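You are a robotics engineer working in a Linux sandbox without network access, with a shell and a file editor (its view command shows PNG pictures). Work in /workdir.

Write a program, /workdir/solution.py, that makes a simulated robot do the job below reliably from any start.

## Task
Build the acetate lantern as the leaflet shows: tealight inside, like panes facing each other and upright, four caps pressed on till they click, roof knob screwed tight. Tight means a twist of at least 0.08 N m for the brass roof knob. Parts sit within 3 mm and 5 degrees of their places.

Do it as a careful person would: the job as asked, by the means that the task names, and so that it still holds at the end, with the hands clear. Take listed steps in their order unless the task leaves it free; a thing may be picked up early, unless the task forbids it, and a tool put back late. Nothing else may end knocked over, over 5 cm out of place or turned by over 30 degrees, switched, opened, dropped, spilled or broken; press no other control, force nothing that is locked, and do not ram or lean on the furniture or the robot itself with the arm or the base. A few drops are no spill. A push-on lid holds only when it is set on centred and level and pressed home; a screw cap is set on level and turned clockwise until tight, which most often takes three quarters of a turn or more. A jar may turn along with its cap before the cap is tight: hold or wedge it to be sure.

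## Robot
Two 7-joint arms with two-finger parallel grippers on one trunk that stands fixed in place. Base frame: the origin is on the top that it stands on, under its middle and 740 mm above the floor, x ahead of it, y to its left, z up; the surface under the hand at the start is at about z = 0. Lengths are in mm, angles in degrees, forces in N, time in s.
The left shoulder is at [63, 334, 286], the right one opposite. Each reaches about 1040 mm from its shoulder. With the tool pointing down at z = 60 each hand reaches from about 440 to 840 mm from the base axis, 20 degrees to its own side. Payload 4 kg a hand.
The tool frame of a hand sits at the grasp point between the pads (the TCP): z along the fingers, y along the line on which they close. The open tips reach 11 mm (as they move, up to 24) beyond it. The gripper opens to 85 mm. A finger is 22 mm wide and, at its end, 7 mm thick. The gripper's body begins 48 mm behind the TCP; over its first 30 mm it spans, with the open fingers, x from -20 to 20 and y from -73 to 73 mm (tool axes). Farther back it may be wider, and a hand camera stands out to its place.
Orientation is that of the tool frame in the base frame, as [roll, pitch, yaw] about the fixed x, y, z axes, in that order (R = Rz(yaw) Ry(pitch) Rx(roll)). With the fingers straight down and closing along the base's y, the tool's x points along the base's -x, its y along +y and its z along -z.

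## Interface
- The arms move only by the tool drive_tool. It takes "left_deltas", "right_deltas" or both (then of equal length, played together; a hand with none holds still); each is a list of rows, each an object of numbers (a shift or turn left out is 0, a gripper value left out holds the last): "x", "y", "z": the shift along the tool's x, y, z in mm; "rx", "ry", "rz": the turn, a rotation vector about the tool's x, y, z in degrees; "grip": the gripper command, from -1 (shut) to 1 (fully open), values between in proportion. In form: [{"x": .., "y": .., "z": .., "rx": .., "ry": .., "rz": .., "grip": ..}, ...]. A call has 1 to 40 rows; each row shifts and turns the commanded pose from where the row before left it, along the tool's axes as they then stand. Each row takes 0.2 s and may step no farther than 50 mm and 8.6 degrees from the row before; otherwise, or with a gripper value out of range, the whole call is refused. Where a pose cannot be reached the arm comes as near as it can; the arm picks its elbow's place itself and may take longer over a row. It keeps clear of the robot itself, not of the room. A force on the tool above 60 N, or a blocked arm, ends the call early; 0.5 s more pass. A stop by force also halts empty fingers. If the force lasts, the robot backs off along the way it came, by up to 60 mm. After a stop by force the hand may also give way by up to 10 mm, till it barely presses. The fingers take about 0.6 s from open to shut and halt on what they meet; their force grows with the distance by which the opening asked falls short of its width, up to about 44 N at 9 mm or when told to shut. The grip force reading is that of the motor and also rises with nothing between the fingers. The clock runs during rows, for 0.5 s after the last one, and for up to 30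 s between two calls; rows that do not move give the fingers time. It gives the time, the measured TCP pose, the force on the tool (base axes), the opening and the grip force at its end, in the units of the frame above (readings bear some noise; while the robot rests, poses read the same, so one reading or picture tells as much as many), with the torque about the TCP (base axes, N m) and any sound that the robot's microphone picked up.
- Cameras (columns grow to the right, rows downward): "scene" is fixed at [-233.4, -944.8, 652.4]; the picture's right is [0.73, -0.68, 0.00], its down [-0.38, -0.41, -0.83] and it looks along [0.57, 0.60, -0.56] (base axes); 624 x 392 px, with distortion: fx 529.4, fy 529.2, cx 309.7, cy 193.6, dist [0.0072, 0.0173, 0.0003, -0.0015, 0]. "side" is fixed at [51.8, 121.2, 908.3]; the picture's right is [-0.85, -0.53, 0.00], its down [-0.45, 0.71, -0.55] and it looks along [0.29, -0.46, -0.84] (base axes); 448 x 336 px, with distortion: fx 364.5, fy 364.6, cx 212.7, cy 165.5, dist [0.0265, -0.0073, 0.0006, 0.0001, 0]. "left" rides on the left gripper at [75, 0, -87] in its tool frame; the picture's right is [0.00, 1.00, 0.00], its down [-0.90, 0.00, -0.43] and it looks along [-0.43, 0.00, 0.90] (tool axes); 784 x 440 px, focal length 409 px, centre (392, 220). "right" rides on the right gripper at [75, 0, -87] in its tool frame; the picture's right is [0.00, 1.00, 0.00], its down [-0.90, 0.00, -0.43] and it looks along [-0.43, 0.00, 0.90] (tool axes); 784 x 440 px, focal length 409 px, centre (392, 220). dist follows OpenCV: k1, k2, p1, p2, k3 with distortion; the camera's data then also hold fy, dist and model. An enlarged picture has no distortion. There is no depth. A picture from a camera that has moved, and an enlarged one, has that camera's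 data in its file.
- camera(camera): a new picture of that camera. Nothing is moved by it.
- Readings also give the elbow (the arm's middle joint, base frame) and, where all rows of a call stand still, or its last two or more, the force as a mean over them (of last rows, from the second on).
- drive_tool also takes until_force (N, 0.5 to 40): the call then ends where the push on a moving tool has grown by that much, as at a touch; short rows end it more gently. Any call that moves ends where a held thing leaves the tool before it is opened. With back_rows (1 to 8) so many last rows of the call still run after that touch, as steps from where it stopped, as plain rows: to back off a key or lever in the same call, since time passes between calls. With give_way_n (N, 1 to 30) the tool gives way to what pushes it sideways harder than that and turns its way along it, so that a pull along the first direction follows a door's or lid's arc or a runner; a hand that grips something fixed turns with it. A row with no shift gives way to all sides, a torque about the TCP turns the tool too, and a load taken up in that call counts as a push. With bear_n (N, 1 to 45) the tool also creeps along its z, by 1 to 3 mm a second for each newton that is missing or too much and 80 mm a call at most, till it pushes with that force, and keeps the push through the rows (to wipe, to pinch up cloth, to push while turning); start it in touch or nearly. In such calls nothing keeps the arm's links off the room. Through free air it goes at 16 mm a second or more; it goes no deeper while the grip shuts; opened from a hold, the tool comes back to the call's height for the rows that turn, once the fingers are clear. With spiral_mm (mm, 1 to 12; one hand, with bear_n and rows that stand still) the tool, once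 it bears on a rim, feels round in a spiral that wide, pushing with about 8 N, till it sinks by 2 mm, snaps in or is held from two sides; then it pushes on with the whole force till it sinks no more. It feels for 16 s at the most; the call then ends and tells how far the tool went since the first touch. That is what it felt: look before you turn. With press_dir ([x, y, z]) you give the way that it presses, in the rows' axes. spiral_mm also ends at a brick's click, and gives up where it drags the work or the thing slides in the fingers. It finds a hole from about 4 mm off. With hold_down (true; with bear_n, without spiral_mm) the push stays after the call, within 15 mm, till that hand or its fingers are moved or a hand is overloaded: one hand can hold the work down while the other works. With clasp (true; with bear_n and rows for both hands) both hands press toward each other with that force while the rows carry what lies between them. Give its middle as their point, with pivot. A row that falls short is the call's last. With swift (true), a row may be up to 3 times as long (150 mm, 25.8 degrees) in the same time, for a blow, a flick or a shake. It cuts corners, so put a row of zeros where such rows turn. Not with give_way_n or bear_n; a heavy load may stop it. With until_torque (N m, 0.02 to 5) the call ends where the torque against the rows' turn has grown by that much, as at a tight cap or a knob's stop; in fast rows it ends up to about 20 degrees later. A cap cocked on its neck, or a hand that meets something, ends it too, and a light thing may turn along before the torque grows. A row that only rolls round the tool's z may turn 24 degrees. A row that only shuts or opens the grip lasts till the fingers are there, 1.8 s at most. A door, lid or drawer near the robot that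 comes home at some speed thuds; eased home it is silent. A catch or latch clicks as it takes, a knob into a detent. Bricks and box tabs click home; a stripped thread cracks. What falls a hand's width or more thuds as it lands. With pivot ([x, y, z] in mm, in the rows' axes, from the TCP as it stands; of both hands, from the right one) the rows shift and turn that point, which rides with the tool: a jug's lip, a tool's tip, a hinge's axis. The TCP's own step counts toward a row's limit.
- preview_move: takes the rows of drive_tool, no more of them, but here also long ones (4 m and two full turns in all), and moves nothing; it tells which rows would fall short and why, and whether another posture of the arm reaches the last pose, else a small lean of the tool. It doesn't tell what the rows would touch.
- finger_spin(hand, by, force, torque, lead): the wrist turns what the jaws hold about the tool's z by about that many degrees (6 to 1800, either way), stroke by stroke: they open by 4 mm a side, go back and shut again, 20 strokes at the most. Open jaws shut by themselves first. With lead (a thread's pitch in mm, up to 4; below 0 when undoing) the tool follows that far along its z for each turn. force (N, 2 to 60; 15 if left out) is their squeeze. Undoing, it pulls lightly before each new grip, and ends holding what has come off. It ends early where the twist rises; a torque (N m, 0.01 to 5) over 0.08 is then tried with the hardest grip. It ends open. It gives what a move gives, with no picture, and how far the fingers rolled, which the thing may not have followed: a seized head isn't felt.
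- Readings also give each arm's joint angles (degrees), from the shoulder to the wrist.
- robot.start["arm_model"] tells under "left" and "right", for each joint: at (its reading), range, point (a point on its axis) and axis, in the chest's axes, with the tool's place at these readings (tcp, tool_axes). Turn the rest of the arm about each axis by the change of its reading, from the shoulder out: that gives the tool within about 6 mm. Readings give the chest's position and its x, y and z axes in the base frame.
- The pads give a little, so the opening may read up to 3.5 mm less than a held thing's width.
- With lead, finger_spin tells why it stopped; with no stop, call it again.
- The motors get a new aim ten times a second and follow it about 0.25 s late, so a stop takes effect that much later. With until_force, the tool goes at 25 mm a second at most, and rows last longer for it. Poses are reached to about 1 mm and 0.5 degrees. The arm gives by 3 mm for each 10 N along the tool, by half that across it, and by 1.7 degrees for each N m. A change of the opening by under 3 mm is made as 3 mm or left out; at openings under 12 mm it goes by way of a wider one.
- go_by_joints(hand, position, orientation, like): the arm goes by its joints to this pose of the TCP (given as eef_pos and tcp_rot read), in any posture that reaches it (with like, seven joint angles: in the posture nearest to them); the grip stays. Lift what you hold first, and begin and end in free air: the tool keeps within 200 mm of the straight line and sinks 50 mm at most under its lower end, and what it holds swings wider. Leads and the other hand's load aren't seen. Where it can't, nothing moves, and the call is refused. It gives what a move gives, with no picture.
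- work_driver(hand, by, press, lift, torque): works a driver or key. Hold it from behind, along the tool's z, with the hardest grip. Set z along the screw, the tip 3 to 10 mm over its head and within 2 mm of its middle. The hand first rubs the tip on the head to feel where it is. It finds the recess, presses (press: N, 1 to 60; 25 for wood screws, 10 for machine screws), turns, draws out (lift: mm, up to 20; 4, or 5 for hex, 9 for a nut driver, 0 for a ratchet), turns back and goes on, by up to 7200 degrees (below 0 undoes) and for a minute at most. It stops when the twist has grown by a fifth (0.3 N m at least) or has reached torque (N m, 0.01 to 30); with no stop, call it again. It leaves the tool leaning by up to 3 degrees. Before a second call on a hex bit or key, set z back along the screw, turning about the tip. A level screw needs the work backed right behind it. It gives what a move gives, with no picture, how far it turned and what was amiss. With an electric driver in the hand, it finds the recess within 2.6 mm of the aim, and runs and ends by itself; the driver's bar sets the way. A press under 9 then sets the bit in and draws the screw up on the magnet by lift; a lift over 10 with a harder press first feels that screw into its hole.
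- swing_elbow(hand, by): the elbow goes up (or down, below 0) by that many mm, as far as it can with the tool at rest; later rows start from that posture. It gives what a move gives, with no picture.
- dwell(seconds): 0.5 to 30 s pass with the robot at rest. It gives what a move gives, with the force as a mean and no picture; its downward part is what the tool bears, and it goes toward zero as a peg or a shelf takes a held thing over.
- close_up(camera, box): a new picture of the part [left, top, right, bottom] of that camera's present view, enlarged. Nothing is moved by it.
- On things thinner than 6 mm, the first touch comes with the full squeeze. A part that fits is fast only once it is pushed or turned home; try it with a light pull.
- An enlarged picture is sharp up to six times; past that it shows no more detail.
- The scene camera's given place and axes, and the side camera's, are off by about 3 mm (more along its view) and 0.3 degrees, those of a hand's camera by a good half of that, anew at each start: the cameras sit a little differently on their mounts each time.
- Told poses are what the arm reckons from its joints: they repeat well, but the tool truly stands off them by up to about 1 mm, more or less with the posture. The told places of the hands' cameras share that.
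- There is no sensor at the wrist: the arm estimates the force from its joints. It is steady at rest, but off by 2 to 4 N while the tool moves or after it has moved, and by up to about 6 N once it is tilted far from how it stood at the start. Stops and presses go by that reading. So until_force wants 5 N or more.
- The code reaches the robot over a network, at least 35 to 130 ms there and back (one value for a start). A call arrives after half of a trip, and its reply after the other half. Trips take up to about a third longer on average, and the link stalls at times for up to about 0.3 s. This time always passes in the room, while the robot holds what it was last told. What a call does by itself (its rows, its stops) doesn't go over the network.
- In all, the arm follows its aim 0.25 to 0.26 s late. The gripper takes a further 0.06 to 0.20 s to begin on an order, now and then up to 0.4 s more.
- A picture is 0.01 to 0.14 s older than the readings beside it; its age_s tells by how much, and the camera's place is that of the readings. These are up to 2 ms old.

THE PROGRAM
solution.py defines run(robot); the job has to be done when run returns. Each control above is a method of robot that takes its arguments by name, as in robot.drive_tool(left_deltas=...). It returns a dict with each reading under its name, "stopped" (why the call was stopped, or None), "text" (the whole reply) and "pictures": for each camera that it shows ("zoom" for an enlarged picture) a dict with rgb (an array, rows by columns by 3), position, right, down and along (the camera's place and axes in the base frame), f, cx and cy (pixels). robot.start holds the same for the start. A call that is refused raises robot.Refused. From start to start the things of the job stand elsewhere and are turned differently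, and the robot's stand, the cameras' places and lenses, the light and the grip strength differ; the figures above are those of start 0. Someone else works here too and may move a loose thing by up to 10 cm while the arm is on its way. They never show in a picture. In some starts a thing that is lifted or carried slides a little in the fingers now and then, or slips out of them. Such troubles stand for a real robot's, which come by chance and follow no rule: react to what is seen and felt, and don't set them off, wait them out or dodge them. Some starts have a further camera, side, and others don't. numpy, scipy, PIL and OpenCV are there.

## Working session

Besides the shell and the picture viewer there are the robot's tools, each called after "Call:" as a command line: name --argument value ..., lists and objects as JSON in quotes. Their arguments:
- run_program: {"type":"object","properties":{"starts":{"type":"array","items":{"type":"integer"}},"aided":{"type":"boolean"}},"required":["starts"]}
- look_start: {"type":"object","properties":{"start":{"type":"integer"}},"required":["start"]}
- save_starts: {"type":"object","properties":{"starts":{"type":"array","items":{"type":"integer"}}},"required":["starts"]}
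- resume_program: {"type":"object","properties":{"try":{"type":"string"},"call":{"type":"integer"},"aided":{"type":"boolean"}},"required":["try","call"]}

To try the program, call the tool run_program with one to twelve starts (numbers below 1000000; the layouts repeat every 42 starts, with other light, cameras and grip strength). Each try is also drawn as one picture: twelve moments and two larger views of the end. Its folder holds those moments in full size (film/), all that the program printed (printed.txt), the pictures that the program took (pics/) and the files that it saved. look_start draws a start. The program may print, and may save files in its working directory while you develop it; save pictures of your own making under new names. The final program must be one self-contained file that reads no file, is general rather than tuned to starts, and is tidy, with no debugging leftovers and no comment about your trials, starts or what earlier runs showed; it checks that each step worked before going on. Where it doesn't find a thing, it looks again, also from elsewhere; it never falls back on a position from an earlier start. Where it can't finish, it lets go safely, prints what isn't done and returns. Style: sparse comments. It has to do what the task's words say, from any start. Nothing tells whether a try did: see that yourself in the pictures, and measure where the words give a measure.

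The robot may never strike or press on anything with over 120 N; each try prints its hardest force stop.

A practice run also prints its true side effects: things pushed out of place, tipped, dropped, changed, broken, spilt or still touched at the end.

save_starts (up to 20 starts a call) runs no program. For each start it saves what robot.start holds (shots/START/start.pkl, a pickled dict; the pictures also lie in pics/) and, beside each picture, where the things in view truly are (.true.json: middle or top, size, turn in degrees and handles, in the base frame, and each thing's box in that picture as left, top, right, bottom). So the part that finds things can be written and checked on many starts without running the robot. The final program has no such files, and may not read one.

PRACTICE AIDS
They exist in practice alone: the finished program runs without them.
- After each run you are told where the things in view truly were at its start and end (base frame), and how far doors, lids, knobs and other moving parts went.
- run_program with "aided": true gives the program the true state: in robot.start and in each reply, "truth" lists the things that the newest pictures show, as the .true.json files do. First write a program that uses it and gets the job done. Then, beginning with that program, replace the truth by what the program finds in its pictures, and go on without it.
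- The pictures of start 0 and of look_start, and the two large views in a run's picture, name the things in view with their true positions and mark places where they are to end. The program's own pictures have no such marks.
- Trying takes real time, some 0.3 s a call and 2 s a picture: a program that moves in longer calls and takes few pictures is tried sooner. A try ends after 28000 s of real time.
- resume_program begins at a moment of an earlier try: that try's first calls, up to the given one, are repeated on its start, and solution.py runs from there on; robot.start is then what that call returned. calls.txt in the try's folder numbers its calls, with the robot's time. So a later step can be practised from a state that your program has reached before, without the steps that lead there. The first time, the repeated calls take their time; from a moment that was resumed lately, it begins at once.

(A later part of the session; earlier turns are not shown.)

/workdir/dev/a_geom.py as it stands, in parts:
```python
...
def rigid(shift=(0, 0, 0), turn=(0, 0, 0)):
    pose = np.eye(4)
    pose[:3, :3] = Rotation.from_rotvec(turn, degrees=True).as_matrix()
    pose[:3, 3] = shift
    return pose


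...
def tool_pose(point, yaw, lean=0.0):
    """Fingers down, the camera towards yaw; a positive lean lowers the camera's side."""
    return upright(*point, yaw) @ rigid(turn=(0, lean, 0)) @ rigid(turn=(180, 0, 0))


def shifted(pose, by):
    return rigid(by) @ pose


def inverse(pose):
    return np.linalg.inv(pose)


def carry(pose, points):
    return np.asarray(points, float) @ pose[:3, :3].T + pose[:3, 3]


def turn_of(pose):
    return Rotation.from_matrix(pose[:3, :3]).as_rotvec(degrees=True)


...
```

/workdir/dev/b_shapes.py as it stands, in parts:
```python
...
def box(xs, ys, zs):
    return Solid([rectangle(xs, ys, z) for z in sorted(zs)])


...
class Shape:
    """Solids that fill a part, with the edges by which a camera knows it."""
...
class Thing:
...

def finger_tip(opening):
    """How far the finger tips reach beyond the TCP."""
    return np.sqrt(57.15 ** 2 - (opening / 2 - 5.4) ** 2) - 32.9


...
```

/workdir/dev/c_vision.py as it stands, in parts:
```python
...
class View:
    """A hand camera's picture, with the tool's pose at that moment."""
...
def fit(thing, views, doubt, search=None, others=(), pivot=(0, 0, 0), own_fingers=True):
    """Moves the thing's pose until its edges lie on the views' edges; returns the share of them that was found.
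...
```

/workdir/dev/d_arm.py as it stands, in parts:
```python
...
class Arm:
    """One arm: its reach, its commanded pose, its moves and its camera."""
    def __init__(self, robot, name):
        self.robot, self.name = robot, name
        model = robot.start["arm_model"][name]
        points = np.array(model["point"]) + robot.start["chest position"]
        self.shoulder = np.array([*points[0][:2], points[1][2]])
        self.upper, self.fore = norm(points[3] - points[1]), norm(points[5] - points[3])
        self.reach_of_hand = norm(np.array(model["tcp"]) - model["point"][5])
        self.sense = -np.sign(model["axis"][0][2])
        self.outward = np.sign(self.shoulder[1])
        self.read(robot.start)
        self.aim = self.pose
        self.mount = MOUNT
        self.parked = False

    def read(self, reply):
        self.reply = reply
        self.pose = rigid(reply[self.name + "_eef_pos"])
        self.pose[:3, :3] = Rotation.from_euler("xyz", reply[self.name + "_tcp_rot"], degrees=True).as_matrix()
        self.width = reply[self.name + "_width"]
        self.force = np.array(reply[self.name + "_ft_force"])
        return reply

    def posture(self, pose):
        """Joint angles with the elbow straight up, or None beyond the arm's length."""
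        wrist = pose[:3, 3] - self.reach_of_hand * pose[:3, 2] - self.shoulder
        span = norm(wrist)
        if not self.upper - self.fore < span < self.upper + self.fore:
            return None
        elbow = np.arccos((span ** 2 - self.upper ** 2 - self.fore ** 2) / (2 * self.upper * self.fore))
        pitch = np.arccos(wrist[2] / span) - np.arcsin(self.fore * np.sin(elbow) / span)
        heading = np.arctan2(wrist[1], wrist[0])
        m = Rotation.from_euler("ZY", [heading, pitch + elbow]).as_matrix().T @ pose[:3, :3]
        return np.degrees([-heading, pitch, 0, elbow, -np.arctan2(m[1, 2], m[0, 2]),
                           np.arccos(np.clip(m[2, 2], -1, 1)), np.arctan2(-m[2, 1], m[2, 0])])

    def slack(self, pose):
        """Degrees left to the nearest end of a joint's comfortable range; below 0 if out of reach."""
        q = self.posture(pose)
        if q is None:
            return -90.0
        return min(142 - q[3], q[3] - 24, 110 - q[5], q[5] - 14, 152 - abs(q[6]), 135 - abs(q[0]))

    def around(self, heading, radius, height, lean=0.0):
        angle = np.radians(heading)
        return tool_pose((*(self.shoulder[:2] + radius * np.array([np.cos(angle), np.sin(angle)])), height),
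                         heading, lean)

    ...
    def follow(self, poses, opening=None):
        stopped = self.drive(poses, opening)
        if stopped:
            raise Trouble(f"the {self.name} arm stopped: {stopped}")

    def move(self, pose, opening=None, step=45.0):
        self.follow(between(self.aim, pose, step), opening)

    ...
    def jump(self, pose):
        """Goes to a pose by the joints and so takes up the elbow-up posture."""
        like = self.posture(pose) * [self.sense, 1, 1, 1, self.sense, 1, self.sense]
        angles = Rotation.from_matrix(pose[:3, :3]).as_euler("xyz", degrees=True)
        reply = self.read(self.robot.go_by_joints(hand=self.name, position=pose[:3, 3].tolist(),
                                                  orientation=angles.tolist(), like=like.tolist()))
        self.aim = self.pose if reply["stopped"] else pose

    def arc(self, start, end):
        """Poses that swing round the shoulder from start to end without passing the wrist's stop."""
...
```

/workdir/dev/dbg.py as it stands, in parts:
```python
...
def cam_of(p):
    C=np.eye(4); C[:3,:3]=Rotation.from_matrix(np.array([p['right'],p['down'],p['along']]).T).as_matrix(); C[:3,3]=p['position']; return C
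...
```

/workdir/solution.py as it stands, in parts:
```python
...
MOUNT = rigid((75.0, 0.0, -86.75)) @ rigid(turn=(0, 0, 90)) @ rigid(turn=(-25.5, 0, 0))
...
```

```bash
cd /workdir; cat dev/dbg.py dev/dims.py dev/t3.py dev/t5.py dev/base1.py truth_tab.py mont.py; tail -n 45 solution.py
```

```text
import pickle, json, glob, sys, os
np.set_printoptions(precision=2,suppress=True,linewidth=170)
def cam_of(p):
    C=np.eye(4); C[:3,:3]=Rotation.from_matrix(np.array([p['right'],p['down'],p['along']]).T).as_matrix(); C[:3,3]=p['position']; return C
def file_view(f,opening=85):
    p=json.load(open(f.replace('.png','.json'))); p['rgb']=cv2.imread(f)[:,:,::-1].copy()
    return View(p,cam_of(p)@inverse(MOUNT),MOUNT,opening)
def draw(view,things,others=(),k=1,fing=True):
    im=cv2.resize(view.rgb[:,:,::-1],None,fx=k,fy=k,interpolation=cv2.INTER_CUBIC)
    for t in things:
        P,_=edge_points(t,view,[view.fingers]*fing+[o for o in others if o is not t],5)
        for u in (view.project(carry(t.pose,P))+0.5)*k-0.5: cv2.circle(im,tuple(int(round(x*16)) for x in u),10,(255,255,0),-1,cv2.LINE_AA,4)
    return im
def tile(ims,cols,out='/tmp/m.png',scale=1):
    h=max(i.shape[0] for i in ims);w=max(i.shape[1] for i in ims)
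    W=np.zeros((h*((len(ims)+cols-1)//cols),w*cols,3),np.uint8)
    for k,i in enumerate(ims): W[h*(k//cols):h*(k//cols)+i.shape[0],w*(k%cols):w*(k%cols)+i.shape[1]]=i
    cv2.imwrite(out,cv2.resize(W,None,fx=scale,fy=scale,interpolation=cv2.INTER_AREA))
def ps(T): return np.r_[T[:3,3],Rotation.from_matrix(T[:3,:3]).as_euler('xyz',degrees=True)]
def refine_dims(make,dims,cases,doubt,rounds=4,fing=True,pivot=(0,0,0),prior=3.0,quiet=False):
    """cases: list of dict(views=[...],pose=T,others=[]) ; pose0 is the prior mean"""
    names=list(dims); x=np.array([dims[n] for n in names],float); x0=x.copy(); doubt=np.array(doubt,float)+1e-4; pivot=np.array(pivot,float)
    for c in cases: c.setdefault('pose0',c['pose'].copy()); c.setdefault('total',np.zeros(6))
    for rnd in range(rounds):
      for width in ((3.,2.,1.3) if rnd==0 else (1.3,1.0)):
        shape=make(**dict(zip(names,x))); alts=[make(**dict(zip(names,x+0.01*e))) for e in np.eye(len(x))]
        H=np.eye(len(x))/prior**2; g=(x0-x)/prior**2; back=[]
        for c in cases:
            t=Thing(shape,c['pose']); JJ=[];rr=[];ww=[]
            for v in c['views']:
                eye=carry(inverse(t.pose),v.eye); edges=shape.outline(eye)
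                ends=v.project(carry(t.pose,edges)); L=np.minimum(norm(ends[:,1]-ends[:,0]),1500)/4
                m=np.arange(.5,L.sum()); wh=np.searchsorted(np.cumsum(L),m); sh=((np.cumsum(L)[wh]-m)/L[wh])[:,None]
                pts=lambda e:e[wh,0]*(1-sh)+e[wh,1]*sh
                P=pts(edges); W=carry(t.pose,P); ok=v.clear(W,[v.fingers]*fing+c.get('others',[])); ok[ok]=~t.hides(W[ok],v.eye,-.05)
                if ok.sum()<5: continue
                px=v.project(W); tg=(ends[wh,1]-ends[wh,0]); tg/=norm(tg)[:,None]+1e-9; nm=tg[:,::-1]*[1,-1]
                mv=[np.broadcast_to(a,P.shape) for a in np.eye(3)]+[np.cross(np.radians(a),P-pivot) for a in np.eye(3)]
                for a in alts:
                    e=a.outline(eye); mv.append((pts(e)-P)*100 if e.shape==edges.shape else P*0)
                J=np.stack([((v.project(carry(t.pose,P+.01*q))-px)*nm).sum(1)*100 for q in mv],1)
                line=px[:,None]+nm[:,None]*np.arange(-8,9)[:,None]; im=cv2.GaussianBlur(v.rgb.astype(np.float32),(0,0),.7)
                col=np.mean([v.sample(im,line+tg[:,None]*k) for k in(-2,0,2)],0); C=norm(col[:,2:]-col[:,:-2])
                l,mid,r=C[:,:-2],C[:,1:-1],C[:,2:]; pk=(mid>l)&(mid>=r)&(mid>5)
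                off=np.arange(-6,7)+np.where(pk,.5*(l-r)/np.minimum(l-2*mid+r,-1e-6),0); near=pk*mid/(mid+15)*np.exp(-.5*(off/width)**2)
                b=near.argmax(1); JJ.append(J[ok]); rr.append(off[np.arange(len(b)),b][ok]); ww.append(near.max(1)[ok])
            if not JJ: continue
            J,r,w=np.vstack(JJ),np.concatenate(rr),np.concatenate(ww); A=J.T@(J*w[:,None]); b=J.T@(w*r)
            App=A[:6,:6]+np.diag(doubt**-2.); bp=b[:6]-c['total']/doubt**2
            K=np.linalg.solve(App,np.c_[A[:6,6:],bp]); H+=A[6:,6:]-A[6:,:6]@K[:,:-1]; g+=b[6:]-A[6:,:6]@K[:,-1]; back.append((c,K)); c['share']=(w>.15).mean(); c['rms']=np.sqrt((w*r*r).sum()/w.sum())
        dx=np.linalg.solve(H,g); x=x+dx
        for c,K in back:
            d=K[:,-1]-K[:,:-1]@dx; c['pose']=nudge(c['pose'],d,pivot); c['total']=c['total']+d
    sd=np.sqrt(np.diag(np.linalg.inv(H)))
    print({n:f'{a:.2f}±{s:.2f}' for n,a,s in zip(names,x,sd)},'share %.2f rms %.2f'%(np.mean([c.get('share',0) for c in cases]),np.mean([c.get('rms',0) for c in cases])))
    return dict(zip(names,x))
for f in 'a_geom b_shapes c_vision dbg'.split(): exec(open(f'dev/{f}.py').read())
import time
V=lambda n:file_view(f'runs/007_start1/pics/{n:03d}_zoom.png')
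ims=[]
def go(shape,pose,n,doubt=(5,5,3,.3,.3,3),search={0:5,1:5,5:2},**k):
    t=Thing(shape,pose); v=V(n); t0=time.time(); s=fit(t,[v],doubt,search,**k); print(shape.name,n,'%.2f'%s,ps(t.pose),'%.2fs'%(time.time()-t0)); return t,v
t,v=go(BASE,upright(274,7,0,-85),11); ims.append(draw(v,[t]))
t,v=go(BASE,upright(274,7,0,-85),13); ims.append(draw(v,[t]))
t,v=go(FRAME,upright(443,-2,0,-89),16); ims.append(draw(v,[t]))
t,v=go(ROOF,upright(443,200,0,118),18); ims.append(draw(v,[t]))
t,v=go(TEALIGHT,upright(471,306,0,0),20,(5,5,3,0,0,0),{0:5,1:5}); ims.append(draw(v,[t]))
t,v=go(POST,upright(309,180,6,-80),9,pivot=(0,0,114)); ims.append(draw(v,[t]))
T=[go(POST,upright(x,y,6,-80),6)[0] for x,y in((309,180),(264,172))]; T.append(go(POST_RACK,upright(241,168,0,10),6,others=T)[0]); ims.append(draw(V(6),T,T))
T=[go(PANES['red'],upright(x,y,5,-67),24,(5,5,2,3,.2,2),{0:5,1:5,3:3},pivot=(0,0,100))[0] for x,y in((353,-215),(309,-233),(397,-197),(264,-252))]; T.append(go(PANE_RACK,upright(331,-224,0,23),24,others=T)[0]); ims.append(draw(V(24),T,T))
tile(ims,2)
for f in 'a_geom b_shapes c_vision dbg dims'.split(): exec(open(f'dev/{f}.py').read())
def pads(top=10.,tip=11.,far=-10.5,inner=44.3,outer=49.5,rear=-26.5,face=42.6):
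    L=[((top,43.3,11),(top,49,11)),((7,face,tip),(-7,face,tip)),((far,face,6),(far,face,-24)),
       ((11,inner,8),(11,inner,-25)),((11,outer,8),(11,outer,-25)),((11,45,rear),(11,49,rear))]
    return Shape('pads',[box((0,1),(0,1),(-900,-901))],[np.array(L),np.array(L)*[1,-1,1]],drawn=[])
cases=[]
for s in range(44):
    for h in('left','right'):
        v=file_view(f'shots/{s}/pics/000_{h}.png'); t=Thing(pads(),v.tool)
        sh=fit(t,[v],(2,2,3,.2,.2,.2),{0:4,1:4,2:6},pivot=(75,0,-87),own_fingers=False)
        d=inverse(v.tool)@t.pose; tot=np.r_[carry(d,(75,0,-87))-(75,0,-87),turn_of(d)]
        cases.append(dict(views=[v],pose=t.pose,total=tot,s=s,h=h,first=sh))
D=refine_dims(pads,dict(top=10.,tip=11.,far=-10.5,inner=44.3,outer=49.5,rear=-26.5),cases,(1.5,1.5,2.5,.3,.3,.3),fing=False,pivot=(75,0,-87),rounds=5)
T=np.array([c['total'] for c in cases]); Tc=np.c_[T[:,:3]@MOUNT[:3,:3],T[:,3:]@MOUNT[:3,:3]]
print(T.mean(0),T.std(0)); print('cam frame',Tc.mean(0),Tc.std(0))
print([(c['s'],c['h'],round(c['share'],2)) for c in cases if c['share']<0.75])
for c,t in list(zip(cases,Tc))[:8]: print(c['s'],c['h'],t,c['share'])
import time
np.set_printoptions(precision=2,suppress=True,linewidth=150)
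CAMT=np.eye(4); CAMT[:3,:3]=np.array([[0,1,0],[-0.9023,0,-0.431],[-0.431,0,0.9023]]).T; CAMT[:3,3]=[75,0,-87]
class H:
    def __init__(s,robot,n): s.robot,s.n=robot,n; s.read(robot.start); s.cmd=s.pose
    def read(s,r):
        s.r=r; s.pose=np.eye(4); s.pose[:3,:3]=Rotation.from_euler('xyz',r[s.n+'_tcp_rot'],degrees=True).as_matrix(); s.pose[:3,3]=r[s.n+'_eef_pos']
    def go(s,*T,w=None,step=45,**k):
        rows=[];a=s.cmd
        for t in T:
            for b in between(a,t,step):
                d=inverse(a)@b; rows.append(dict(zip(('x','y','z','rx','ry','rz'),map(float,[*d[:3,3],*turn_of(d)])))); a=b
        if w is not None: rows[0]['grip']=w/42.5-1
        for i in range(0,len(rows),40):
            s.read(s.robot.drive_tool(**{s.n+'_deltas':rows[i:i+40]},**k))
            if s.r['stopped']: break
        s.cmd=a
        if s.r['stopped'] or norm(s.pose[:3,3]-a[:3,3])>4:
            print('STOP',s.r['stopped'],s.pose[:3,3],a[:3,3]); s.cmd=s.pose
            if not k: raise Trouble
        return s.r
    def grip(s,w):
        s.read(s.robot.drive_tool(**{s.n+'_deltas':[{'grip':w/42.5-1}]})); print('width',s.r[s.n+'_width'],s.r[s.n+'_finger_force'])
    def joints(s,T,like=None):
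        k={'like':like} if like else {}
        s.read(s.robot.go_by_joints(hand=s.n,position=T[:3,3].tolist(),orientation=Rotation.from_matrix(T[:3,:3]).as_euler('xyz',degrees=True).tolist(),**k)); s.cmd=T
    def zoom(s,z,c=(392,220)):
        w,h=392/z,220/z
        return s.robot.close_up(camera=s.n,box=[c[0]-w,c[1]-h,c[0]+w,c[1]+h])
def eye_pose(eye,target):
    a=np.array(target,float)-eye;a/=norm(a); r=np.cross(UP,a);r/=norm(r)
    C=np.eye(4);C[:3,:3]=np.array([r,np.cross(a,r),a]).T;C[:3,3]=eye
    T=C@inverse(CAMT); T[:3,:3]=Rotation.from_matrix(T[:3,:3]).as_matrix(); return T
import json,glob,sys
def things(s):
    out=[]
    for f in sorted(glob.glob(f'shots/{s}/pics/*.true.json')):
        for t in json.load(open(f))['things']:
            k=(t['name'],tuple(t.get('centre',[])))
            if k not in [(o['name'],tuple(o.get('centre',[]))) for o in out]: out.append(t)
    return out
if __name__=='__main__':
  for s in sys.argv[1:]:
    print('--',s)
    for t in sorted(things(s),key=lambda t:t['name']):
        print('  ',t['name'],t['centre'],t['size'],t['yaw'],t['tilt'],{k:v for k,v in t.items() if k not in('name','centre','size','yaw','tilt','box','foot_top_z')})
import sys
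from PIL import Image, ImageDraw
def mont(files,cols,out,scale=1.0):
    ims=[Image.open(f).convert('RGB') for f in files]
    w=int(max(i.width for i in ims)*scale);h=int(max(i.height for i in ims)*scale)
    rows=(len(ims)+cols-1)//cols
    W=Image.new('RGB',(w*cols,h*rows))
    for k,i in enumerate(ims):
        i=i.resize((int(i.width*scale),int(i.height*scale)),Image.LANCZOS)
        ImageDraw.Draw(i).text((3,3),'/'.join(files[k].split('/')[-3::2]),fill=(255,255,0))
        W.paste(i,(w*(k%cols),h*(k//cols)))
    W.save(out)
if __name__=='__main__':
    mont(sys.argv[3:],int(sys.argv[1]),'/tmp/m.png',float(sys.argv[2]))
        self.drive([self.aim], opening)
        return self.width

    def jump(self, pose):
        """Goes to a pose by the joints and so takes up the elbow-up posture."""
        like = self.posture(pose) * [self.sense, 1, 1, 1, self.sense, 1, self.sense]
        angles = Rotation.from_matrix(pose[:3, :3]).as_euler("xyz", degrees=True)
        reply = self.read(self.robot.go_by_joints(hand=self.name, position=pose[:3, 3].tolist(),
                                                  orientation=angles.tolist(), like=like.tolist()))
        self.aim = self.pose if reply["stopped"] else pose

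    def arc(self, start, end):
        """Poses that swing round the shoulder from start to end without passing the wrist's stop."""
        def polar(pose):
            offset = pose[:2, 3] - self.shoulder[:2]
            heading = np.degrees(np.arctan2(offset[1], offset[0]))
            roll = (self.posture(pose) if self.posture(pose) is not None else np.zeros(7))[6]
            twist = wrap(heading - yaw_of(pose) - roll) + roll
            return np.array([heading, norm(offset), pose[2, 3], twist, lean_of(pose)])

        def place(heading, radius, height, twist, lean):
            return tool_pose(self.around(heading, radius, height)[:3, 3], heading - twist, lean)

        a, b = polar(start), polar(end)
        for count in range(1, 99):
            poses = [start] + [place(*(a + (b - a) * i / count)) for i in range(1, count)] + [end]
            if abs(b[3] - a[3]) < 30 * count and all(len(between(p, q)) == 1 for p, q in zip(poses, poses[1:])):
                return poses[1:]
        raise Trouble("no way round the shoulder")
import pickle,time
def run(robot):
    t0=time.time()
    arms={n:Arm(robot,n) for n in('left','right')}
    L,R=arms['left'],arms['right']; out=[]
    def snap(a):
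        p=robot.camera(camera=a.name)['pictures'][a.name]; out.append(dict(hand=a.name,tool=a.pose,width=a.width,pic=p,joints=a.reply[a.name+'_joint angles'],nom=a.posture(a.pose)))
    for a in (L,R): a.move(shifted(a.aim,[0,0,380-a.aim[2,3]]))
    R.jump(R.around(-60,325,410,-22)); snap(R)
    L.jump(L.around(-60,325,410,-22)); snap(L)
    L.follow(L.arc(L.aim,L.around(0,325,410,-22))); snap(L)
    L.follow(L.arc(L.aim,L.around(60,325,410,-22))); snap(L)
    for az in(0,60):
        R.follow(R.arc(R.aim,R.around(az,325,410,-22))); snap(R)
    pickle.dump(out,open('survey.pkl','wb'))
    print('real',t0%10000,time.time()%10000)
```

```bash
cd /workdir; ls runs runs/011_start1 runs/011_start1/pics; python3 mont.py 3 0.8 runs/011_start1/pics/00[1-6]*.png; cp /tmp/m.png /tmp/a.png; python3 truth_tab.py 1
```

```text
runs:
004_start0
005_start0
006_start0
007_start1
008_start1
009_start1
010_start1
011_start0
011_start1
011_start2
011_start3

runs/011_start1:
calls.txt
film
film.png
pics
printed.txt
solution.py
survey.pkl

runs/011_start1/pics:
000_left.json
000_left.png
000_right.json
000_right.png
000_scene.json
000_scene.png
000_side.json
000_side.png
005_right.json
005_right.png
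008_left.json
008_left.png
010_left.json
010_left.png
013_left.json
013_left.png
015_right.json
015_right.png
018_right.json
018_right.png
-- 1
   battery tealight [471.0, 306.0, 18.0] [38.0, 38.0, 36.0] 13.0 0 {}
   copper lantern roof [443.0, 200.0, 31.0] [74.0, 74.0, 61.0] 118.0 0 {}
   gold post cap [506.0, -191.0, 9.0] [17.0, 17.0, 17.0] 129.0 0 {}
   gold post cap [405.0, -367.0, 9.0] [17.0, 17.0, 17.0] -121.0 0 {}
   gold post cap [322.0, -391.0, 9.0] [17.0, 17.0, 17.0] -39.0 0 {}
   gold post cap [292.0, -107.0, 9.0] [17.0, 17.0, 17.0] 132.0 0 {}
   green lantern pane [353.0, -215.0, 55.0] [85.0, 2.0, 101.0] -67.0 2 {}
   green lantern pane [264.0, -252.0, 55.0] [85.0, 2.0, 101.0] -67.0 2 {}
   lantern base [274.0, 7.0, 17.0] [136.0, 136.0, 33.0] -85.0 0 {}
   lantern post [173.0, 156.0, 72.0] [18.0, 18.0, 133.0] -80.0 0 {}
   lantern post [219.0, 164.0, 72.0] [18.0, 18.0, 133.0] -80.0 0 {}
   lantern post [264.0, 172.0, 72.0] [18.0, 18.0, 133.0] -80.0 0 {}
   lantern post [309.0, 180.0, 72.0] [18.0, 18.0, 133.0] -80.0 0 {}
   lantern top frame [443.0, -2.0, 5.0] [128.0, 128.0, 10.0] -89.0 0 {}
   red lantern pane [309.0, -233.0, 55.0] [85.0, 2.0, 101.0] -67.0 2 {}
   red lantern pane [397.0, -197.0, 55.0] [85.0, 2.0, 101.0] -67.0 2 {}
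```

View /tmp/a.png

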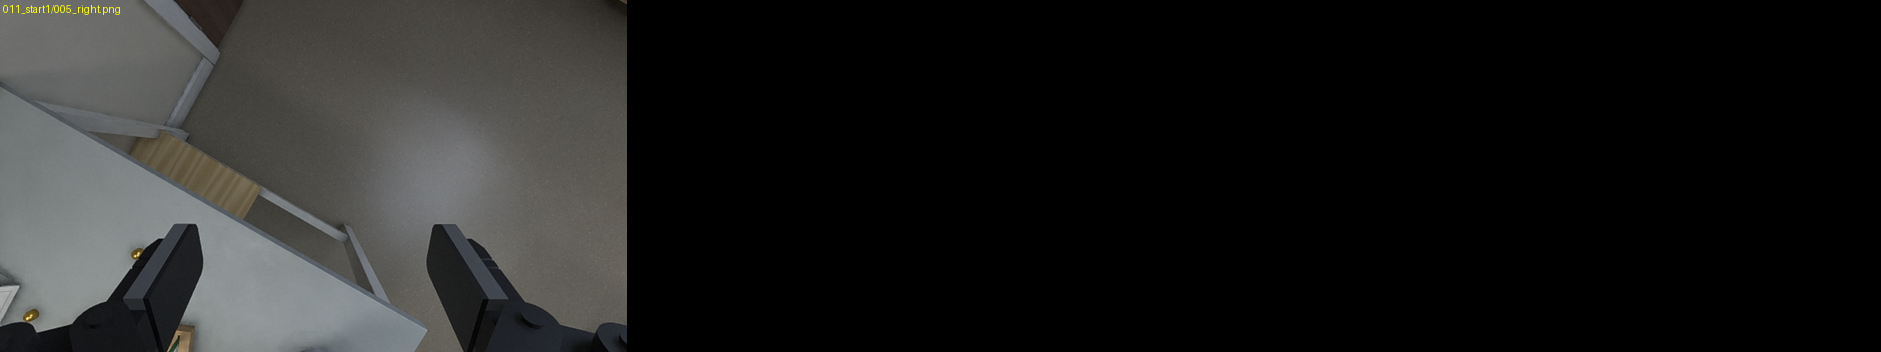

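```bash
cd /workdir; python3 mont.py 3 0.8 runs/011_start1/pics/0{05,08,10,13,15,18}_*.png; cp /tmp/m.png /tmp/a.png; cat shots/1/pics/000_scene.true.json | head -c 1500
```

```text
{"time_s": 0.0, "things": [{"name": "lantern base", "centre": [274.0, 7.0, 17.0], "size": [136.0, 136.0, 33.0], "yaw": -85.0, "tilt": 0, "foot_top_z": [0.0, 33.0], "box": [262, 174, 331, 223]}, {"name": "lantern post", "centre": [173.0, 156.0, 72.0], "size": [18.0, 18.0, 133.0], "yaw": -80.0, "tilt": 0, "foot_top_z": [6.0, 139.0], "box": [280, 119, 289, 159]}, {"name": "lantern post", "centre": [219.0, 164.0, 72.0], "size": [18.0, 18.0, 133.0], "yaw": -80.0, "tilt": 0, "foot_top_z": [6.0, 139.0], "box": [297, 121, 305, 161]}, {"name": "lantern post", "centre": [264.0, 172.0, 72.0], "size": [18.0, 18.0, 133.0], "yaw": -80.0, "tilt": 0, "foot_top_z": [6.0, 139.0], "box": [314, 123, 322, 163]}, {"name": "lantern post", "centre": [309.0, 180.0, 72.0], "size": [18.0, 18.0, 133.0], "yaw": -80.0, "tilt": 0, "foot_top_z": [6.0, 139.0], "box": [330, 125, 339, 165]}, {"name": "battery tealight", "centre": [471.0, 306.0, 18.0], "size": [38.0, 38.0, 36.0], "yaw": 13.0, "tilt": 0, "foot_top_z": [0.0, 36.0], "box": [393, 147, 407, 161]}, {"name": "green lantern pane", "centre": [353.0, -215.0, 55.0], "size": [85.0, 2.0, 101.0], "yaw": -67.0, "tilt": 2, "foot_top_z": [5.0, 106.0], "box": [285, 221, 292, 284]}, {"name": "green lantern pane", "centre": [264.0, -252.0, 55.0], "size": [85.0, 2.0, 101.0], "yaw": -67.0, "tilt": 2, "foot_top_z": [5.0, 106.0], "box": [233, 221, 246, 284]}, {"name": "red lantern pane", "centre": [309.0, -233.0, 55.0], "size": [85.0, 2.0, 101.0], "yaw": -67.0, "tilt"
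```

View /tmp/a.png

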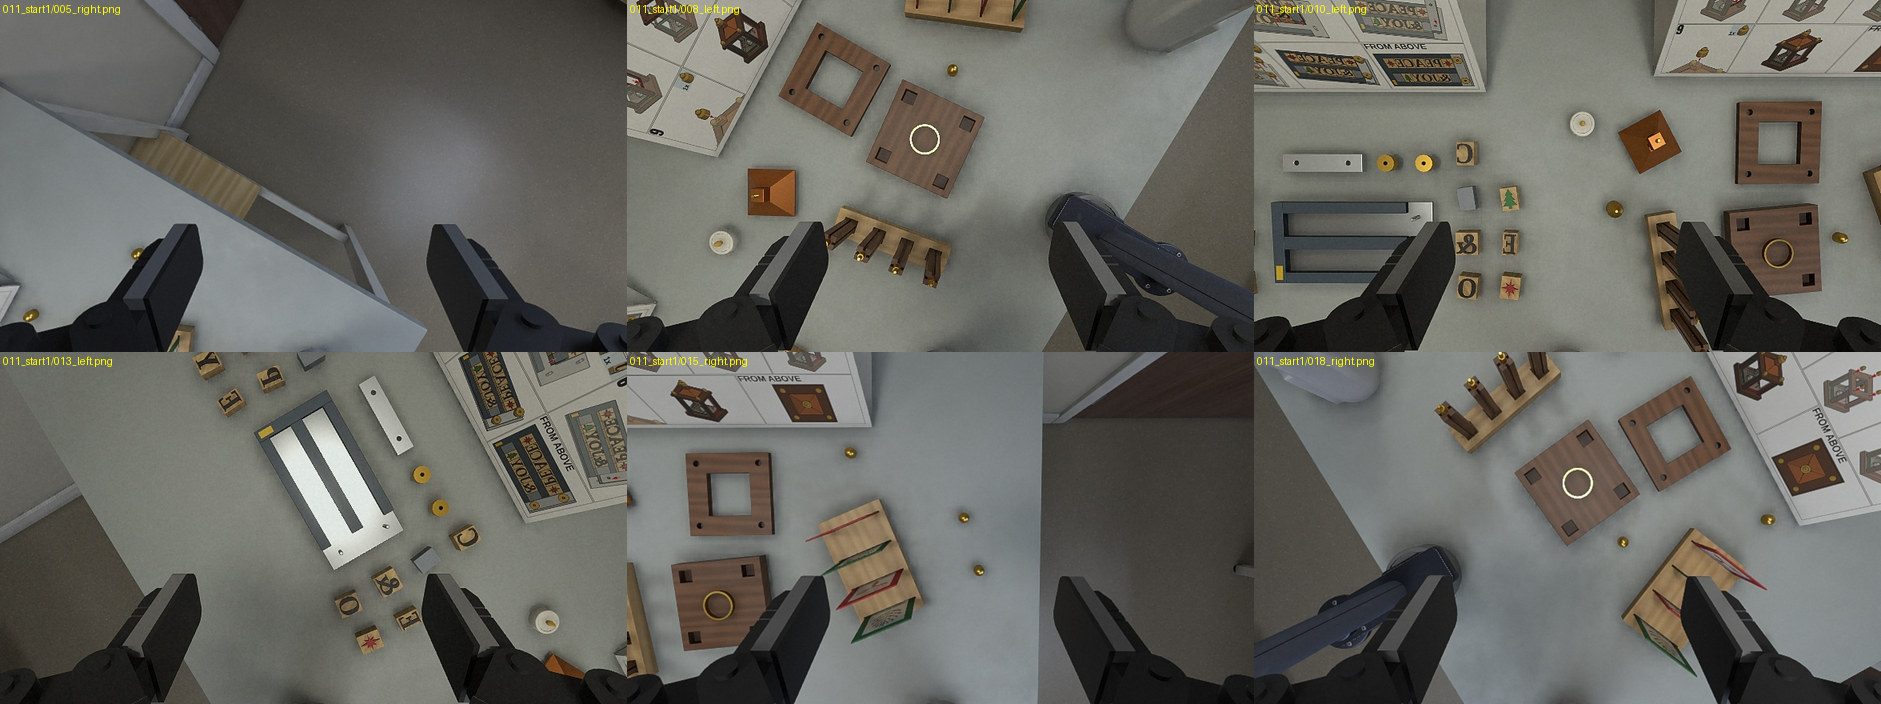

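```bash
cd /workdir; cat runs/011_start1/pics/008_left.json; echo; cat > dev/t6.py <<'E'
for f in 'a_geom b_shapes c_vision dbg'.split(): exec(open(f'dev/{f}.py').read())
for s in range(4):
    S=pickle.load(open(f'runs/011_start{s}/survey.pkl','rb')); st=pickle.load(open(f'shots/{s}/start.pkl','rb'))
    for h in('left','right'):
        T=rigid(st[h+'_eef_pos']); T[:3,:3]=Rotation.from_euler('xyz',st[h+'_tcp_rot'],degrees=True).as_matrix()
        for T,p in [(T,st['pictures'][h])]+[(d['tool'],d['pic']) for d in S if d['hand']==h]:
            C=cam_of(p); N=T@MOUNT
            print(s,h,C[:3,3]-N[:3,3],turn_of(C@inverse(N)), ' in tool',(inverse(T)@C)[:3,3]-MOUNT[:3,3],turn_of(inverse(N)@C))
print(st['left_eef_pos'],st['left_tcp_rot'],p['right'],p['position'])
E
python3 dev/t6.py
```

```text
{"position": [240.9, 15.5, 518.5], "right": [-0.8659, -0.5001, -0.0051], "down": [-0.4995, 0.8641, 0.0609], "along": [-0.026, 0.0553, -0.9982], "f": 409.2, "cx": 392.0, "cy": 220.0, "age_s": 0.102}
0 left [-0.3   0.83  0.45] [-0.01 -0.03 -0.02]  in tool [ 0.3   0.83 -0.45] [-0.03 -0.02  0.01]
0 left [-0.22  0.55  0.04] [ 0.05 -0.08 -0.05]  in tool [-0.53 -0.08 -0.25] [ 0.   -0.1   0.04]
0 left [-0.46  0.84  0.44] [ 0.01 -0.02 -0.01]  in tool [-0.26 -0.84 -0.58] [ 0.02 -0.01  0.01]
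0 left [-0.14  0.61  0.27] [ 0.02 -0.04 -0.02]  in tool [ 0.52 -0.42 -0.08] [0.04 0.03 0.02]
0 right [ 0.9  -0.5  -0.45] [-0.02 -0.04  0.01]  in tool [-0.9  -0.5   0.45] [-0.04 -0.01 -0.02]
0 right [ 0.73 -0.42 -0.36] [ 0.01 -0.07  0.02]  in tool [ 0.54 -0.42  0.61] [ 0.02 -0.06 -0.03]
0 right [ 1.06 -1.65 -0.53] [ 0.34 -0.01 -0.07]  in tool [0.78 1.65 0.9 ] [ 0.01 -0.35  0.05]
0 right [ 1.11 -0.45 -0.52] [ 0.03 -0.03 -0.03]  in tool [-0.05  1.19  0.54] [0.04 0.01 0.03]
1 left [ 0.3  -0.3   0.25] [ 0.04  0.07 -0.05]  in tool [-0.3  -0.3  -0.25] [0.07 0.01 0.06]
1 left [ 0.13 -0.36  0.27] [ 0.   -0.02 -0.  ]  in tool [ 0.45  0.07 -0.11] [ 0.01 -0.02  0.  ]
1 left [ 0.16 -0.5   0.47] [0.07 0.   0.02]  in tool [ 0.32  0.5  -0.38] [-0.   -0.07 -0.02]
1 left [ 0.1  -0.73  0.44] [ 0.06 -0.03 -0.04]  in tool [-0.38  0.45 -0.63] [ 0.07 -0.    0.04]
1 right [-1.1  -0.1   0.05] [0.06 0.03 0.03]  in tool [ 1.1  -0.1  -0.05] [ 0.03  0.07 -0.  ]
1 right [-0.78  0.22 -0.06] [0.01 0.07 0.05]  in tool [-0.56  0.57 -0.16] [-0.04  0.05 -0.05]
1 right [-0.92 -0.1  -0.4 ] [0.07 0.02 0.03]  in tool [-1.    0.11  0.03] [-0.02 -0.07 -0.03]
1 right [-0.91  0.   -0.13] [0.08 0.01 0.  ]  in tool [-0.47 -0.79 -0.06] [ 0.06 -0.05 -0.01]
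2 left [-0.8  -0.1   0.25] [0.03 0.   0.01]  in tool [ 0.8  -0.1  -0.25] [0.   0.03 0.01]
2 left [-0.76 -0.02  0.44] [ 0.01 -0.02 -0.05]  in tool [-0.17  0.67 -0.54] [-0.   -0.03  0.04]
2 left [-0.83 -0.1   0.14] [ 0.01 -0.01 -0.03]  in tool [-0.72  0.1  -0.44] [ 0.01 -0.02  0.03]
2 left [-1.   -0.33  0.14] [ 0.01 -0.06 -0.03]  in tool [-0.67 -0.7  -0.43] [0.04 0.05 0.04]
2 right [ 1.    1.05 -0.35] [ 0.06  0.03 -0.02]  in tool [-1.    1.05  0.35] [0.03 0.04 0.05]
2 right [ 0.59  0.91 -0.59] [ 0.03 -0.01  0.02]  in tool [-0.68 -0.96  0.36] [-0.02 -0.02 -0.02]
2 right [ 0.66  0.62 -0.53] [ 0.09 -0.07  0.04]  in tool [ 0.42 -0.62  0.73] [ 0.07 -0.09 -0.05]
2 right [ 0.63  0.72 -0.46] [ 0.01 -0.02  0.02]  in tool [0.69 0.19 0.78] [ 0.02  0.01 -0.02]
3 left [0.5  0.3  0.35] [-0.02  0.09  0.07]  in tool [-0.5   0.3  -0.35] [ 0.09  0.01 -0.08]
3 left [0.42 0.45 0.2 ] [0.03 0.08 0.06]  in tool [-0.1  -0.59 -0.25] [-0.06  0.06 -0.05]
3 left [0.26 0.28 0.37] [0.01 0.1  0.11]  in tool [ 0.38 -0.28 -0.25] [-0.1  -0.01 -0.11]
3 left [0.3  0.19 0.24] [-0.    0.11  0.08]  in tool [ 0.38  0.16 -0.1 ] [-0.06 -0.09 -0.08]
3 right [-0.45 -1.05 -0.42] [0.01 0.13 0.1 ]  in tool [ 0.45 -1.05  0.42] [ 0.13  0.06 -0.08]
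3 right [-0.5  -0.46 -0.33] [-0.    0.04  0.01]  in tool [0.02 0.66 0.36] [-0.02  0.04 -0.  ]
3 right [-0.25 -1.04 -0.49] [-0.04  0.09 -0.02]  in tool [-0.42  1.04  0.36] [-0.09  0.04  0.02]
3 right [-0.48 -1.31 -0.26] [ 0.06  0.11 -0.01]  in tool [-1.37  0.24 -0.27] [-0.01 -0.13 -0.  ]
[541.6, 42.8, 285.8] [180.0, 0.0, -180.0] [ 0.87 -0.5   0.  ] [239.8 -17.5 517.6]
```

```bash
cd /workdir; python3 mont.py 5 0.48 $(ls runs/007_start1/pics/*_zoom.png runs/008_start1/pics/*_zoom.png 2>/dev/null); cp /tmp/m.png /tmp/a.png; ls runs/007_start1/pics/*.png runs/008_start1/pics/*.png runs/009_start1/pics/*.png runs/010_start1/pics/*.png | sed 's/.*runs\///; s/_start1\/pics//' | tr '\n' ' '
```

```text
007/000_left.png 007/000_right.png 007/000_scene.png 007/000_side.png 007/003_zoom.png 007/006_zoom.png 007/009_zoom.png 007/011_zoom.png 007/013_zoom.png 007/016_zoom.png 007/018_zoom.png 007/020_zoom.png 007/024_zoom.png 008/000_left.png 008/000_right.png 008/000_scene.png 008/000_side.png 008/035_zoom.png 008/038_left.png 008/040_zoom.png 008/042_zoom.png 008/044_zoom.png 008/045_right.png 009/000_left.png 009/000_right.png 009/000_scene.png 009/000_side.png 009/010_zoom.png 009/012_zoom.png 009/015_zoom.png 009/030_zoom.png 009/032_zoom.png 009/047_zoom.png 009/050_zoom.png 009/065_zoom.png 009/067_zoom.png 009/082_zoom.png 009/084_zoom.png 010/000_left.png 010/000_right.png 010/000_scene.png 010/000_side.png 010/009_zoom.png 010/012_zoom.png 010/022_zoom.png 010/024_zoom.png 010/034_zoom.png 010/037_zoom.png 010/051_zoom.png 010/053_zoom.png 
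```

View /tmp/a.png

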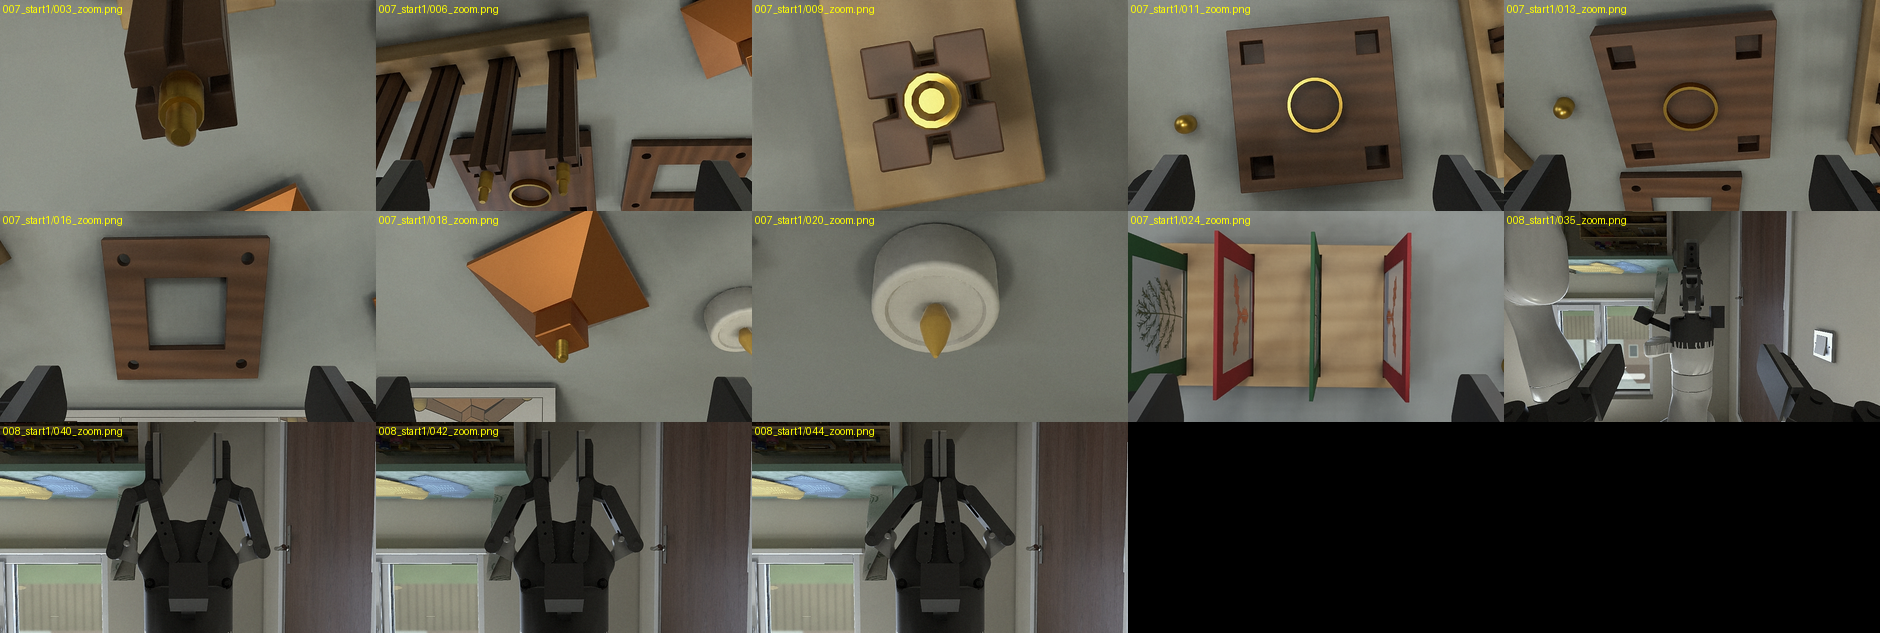

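```bash
cd /workdir; python3 - <<'E'
import re
p='dev/b_shapes.py'; s=open(p).read()
s=s.replace('''

def finger_tip(opening):''','''PAD_EDGES = np.array([((9.07, 43.3, 11), (9.07, 49, 11)), ((7, 42.6, 11.57), (-7, 42.6, 11.57)),
                      ((-10.84, 42.6, 6), (-10.84, 42.6, -24)), ((11, 44.1, 8), (11, 44.1, -25)),
                      ((11, 49.2, 8), (11, 49.2, -25)), ((11, 45, -25.8), (11, 49, -25.8))])
OPEN_PADS = Shape("pads", [box((-1, 1), (-1, 1), (-90, -88))], [PAD_EDGES, PAD_EDGES * [1, -1, 1]], drawn=[])


def finger_tip(opening):''')
open(p,'w').write(s)
p='dev/d_arm.py'; s=open(p).read()
s=s.replace('''    def posture(self, pose):''','''    def calibrate(self, picture):
        """Finds how the camera sits on its mount from the open fingers' edges."""
        pads = Thing(OPEN_PADS, self.pose)
        if fit(pads, [View(picture, self.pose, MOUNT, self.width)], (1.5, 1.5, 2.5, 0.2, 0.2, 0.2), {0: 4, 1: 4, 2: 6},
               pivot=MOUNT[:3, 3], own_fingers=False) > 0.7:
            self.mount = inverse(pads.pose) @ self.pose @ MOUNT

    def look(self, points=None):
        """A picture from the hand's camera, enlarged round the points if any are given."""
        self.read(self.robot.dwell(seconds=0.5))
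        if points is not None:
            local = carry(inverse(self.pose @ self.mount), points)
            pixels = np.clip(FRAME_SIZE / 2 + FOCAL * local[:, :2] / np.maximum(local[:, 2:], 1), 0, FRAME_SIZE)
            size = FRAME_SIZE * max(0.2, ((np.ptp(pixels, axis=0) + 24) / FRAME_SIZE).max())
            if size[0] < 0.9 * FRAME_SIZE[0]:
                corner = np.clip((pixels.min(0) + pixels.max(0) - size) / 2, 0, FRAME_SIZE - size)
                reply = self.robot.close_up(camera=self.name, box=[int(v) for v in (*corner, *(corner + size))])
                return View(reply["pictures"]["zoom"], self.pose, self.mount, self.width)
        return View(self.robot.camera(camera=self.name)["pictures"][self.name], self.pose, self.mount, self.width)

    def posture(self, pose):''')
s=s.replace('''        self.mount = MOUNT
''','''        self.mount = MOUNT
        self.calibrate(robot.start["pictures"][name])
''')
open(p,'w').write(s)
p='dev/b_shapes.py'; s=open(p).read()
s=s.replace('''PAD_EDGES = np.array''','''FOCAL, FRAME_SIZE = 409.2, np.array([784.0, 440.0])
PAD_EDGES = np.array''',1)
open(p,'w').write(s)
E
sed -i 's/FRAME_SIZE/PICTURE/g' dev/b_shapes.py dev/d_arm.py
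cat > /tmp/exp.py <<'E'
import pickle
def eye_at(target,yaw,dist,lean):
    T=tool_pose((0,0,0),yaw,lean); C=T@MOUNT
    return shifted(T,np.array(target,float)-(C[:3,3]+C[:3,2]*dist))
def run(robot):
    L,R=Arm(robot,'left'),Arm(robot,'right'); out=[]
    def shot(a,tag,target,r,yaw,dist,lean):
        T=eye_at(target,yaw,dist,lean)
        if a.slack(T)<0: print('skip',tag,yaw,lean,a.slack(T)); return
        hi=lambda P:shifted(P,[0,0,max(0,260-P[2,3])])
        a.move(hi(a.aim)); a.follow(a.arc(a.aim,hi(T))); a.move(T)
        v=a.look(np.array(target)+r*np.array([[1,0,0],[-1,0,0],[0,1,0],[0,-1,0],[0,0,.6],[0,0,-.6]]))
        out.append((tag,dict(rgb=v.rgb,f=v.f,cx=v.centre[0]+.5,cy=v.centre[1]+.5),v.tool,a.mount,v.opening)); print(tag,T[2,3].round())
    for a in (L,R): a.move(shifted(a.aim,[0,0,380-a.aim[2,3]]))
    R.jump(R.around(-60,325,410,-22)); L.jump(L.around(0,325,410,-22))
    for yaw,lean in((0,15),(-60,15),(60,20),(0,-25)): shot(L,'roof',(443,200,25),55,yaw,250,lean)
    for yaw,lean in((10,10),(-80,15),(-80,-25),(-150,5)): shot(L,'posts',(241,168,50),110,yaw,330,lean)
    for yaw,lean in((-20,15),(-110,15)): shot(L,'base',(274,7,20),95,yaw,330,lean)
    L.move(shifted(L.aim,[0,0,380-L.aim[2,3]])); L.follow(L.arc(L.aim,L.around(60,325,410,-22)))
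    for yaw,lean in((23,20),(113,15),(-67,15),(60,20),(23,-25)): shot(R,'panes',(331,-224,50),110,yaw,300,lean)
    R.move(shifted(R.aim,[0,0,380-R.aim[2,3]]))
    pickle.dump(out,open('views.pkl','wb'))
E
cat dev/a_geom.py dev/b_shapes.py dev/c_vision.py dev/d_arm.py /tmp/exp.py > solution.py; python3 -c "import solution"
```

```text
(no output)
```

Call:
run_program --starts '[1]'

```text
start 1: the program ran to its end; ended at 116 s after 82 calls; force stops 0; side effects: none; picture: runs/012_start1/film.png
truly, at the start (base frame, mm): lantern base middle [274.0, 7.0, 17.0], turned -85.0 degrees; lantern post middle [173.0, 156.0, 72.0], turned -80.0 degrees; lantern post middle [219.0, 164.0, 72.0], turned -80.0 degrees; lantern post middle [264.0, 172.0, 72.0], turned -80.0 degrees; lantern post middle [309.0, 180.0, 72.0], turned -80.0 degrees; battery tealight middle [471.0, 306.0, 18.0], turned 13.0 degrees; green lantern pane middle [353.0, -215.0, 55.0], turned -67.0 degrees; green lantern pane middle [264.0, -252.0, 55.0], turned -67.0 degrees; red lantern pane middle [309.0, -233.0, 55.0], turned -67.0 degrees; red lantern pane middle [397.0, -197.0, 55.0], turned -67.0 degrees; lantern top frame middle [443.0, -2.0, 5.0], turned -89.0 degrees; copper lantern roof middle [443.0, 200.0, 31.0], turned 118.0 degrees; gold post cap middle [506.0, -191.0, 9.0], turned 129.0 degrees; gold post cap middle [405.0, -367.0, 9.0], turned -121.0 degrees; gold post cap middle [322.0, -391.0, 9.0], turned -39.0 degrees; gold post cap middle [292.0, -107.0, 9.0], turned 132.0 degrees
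truly, at the end (base frame, mm): lantern base middle [274.0, 7.0, 17.0], turned -85.0 degrees; lantern post middle [173.0, 156.0, 72.0], turned -80.0 degrees; lantern post middle [219.0, 164.0, 72.0], turned -80.0 degrees; lantern post middle [264.0, 172.0, 72.0], turned -80.0 degrees; lantern post middle [309.0, 180.0, 72.0], turned -80.0 degrees; battery tealight middle [471.0, 306.0, 18.0], turned 13.0 degrees; green lantern pane middle [353.0, -215.0, 55.0], turned -67.0 degrees; green lantern pane middle [264.0, -252.0, 55.0], turned -67.0 degrees; red lantern pane middle [309.0, -233.0, 55.0], turned -67.0 degrees; red lantern pane middle [397.0, -197.0, 55.0], turned -67.0 degrees; lantern top frame middle [443.0, -2.0, 5.0], turned -89.0 degrees; copper lantern roof middle [443.0, 200.0, 31.0], turned 118.0 degrees; gold post cap middle [506.0, -191.0, 9.0], turned 129.0 degrees; gold post cap middle [405.0, -367.0, 9.0], turned -121.0 degrees; gold post cap middle [322.0, -391.0, 9.0], turned -39.0 degrees; gold post cap middle [292.0, -107.0, 9.0], turned 132.0 degrees
roof 151.0
roof 151.0
roof 144.0
roof 165.0
posts 246.0
posts 237.0
posts 270.0
posts 254.0
base 207.0
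base 207.0
panes 204.0
panes 214.0
panes 214.0
panes 204.0
panes 240.0
```

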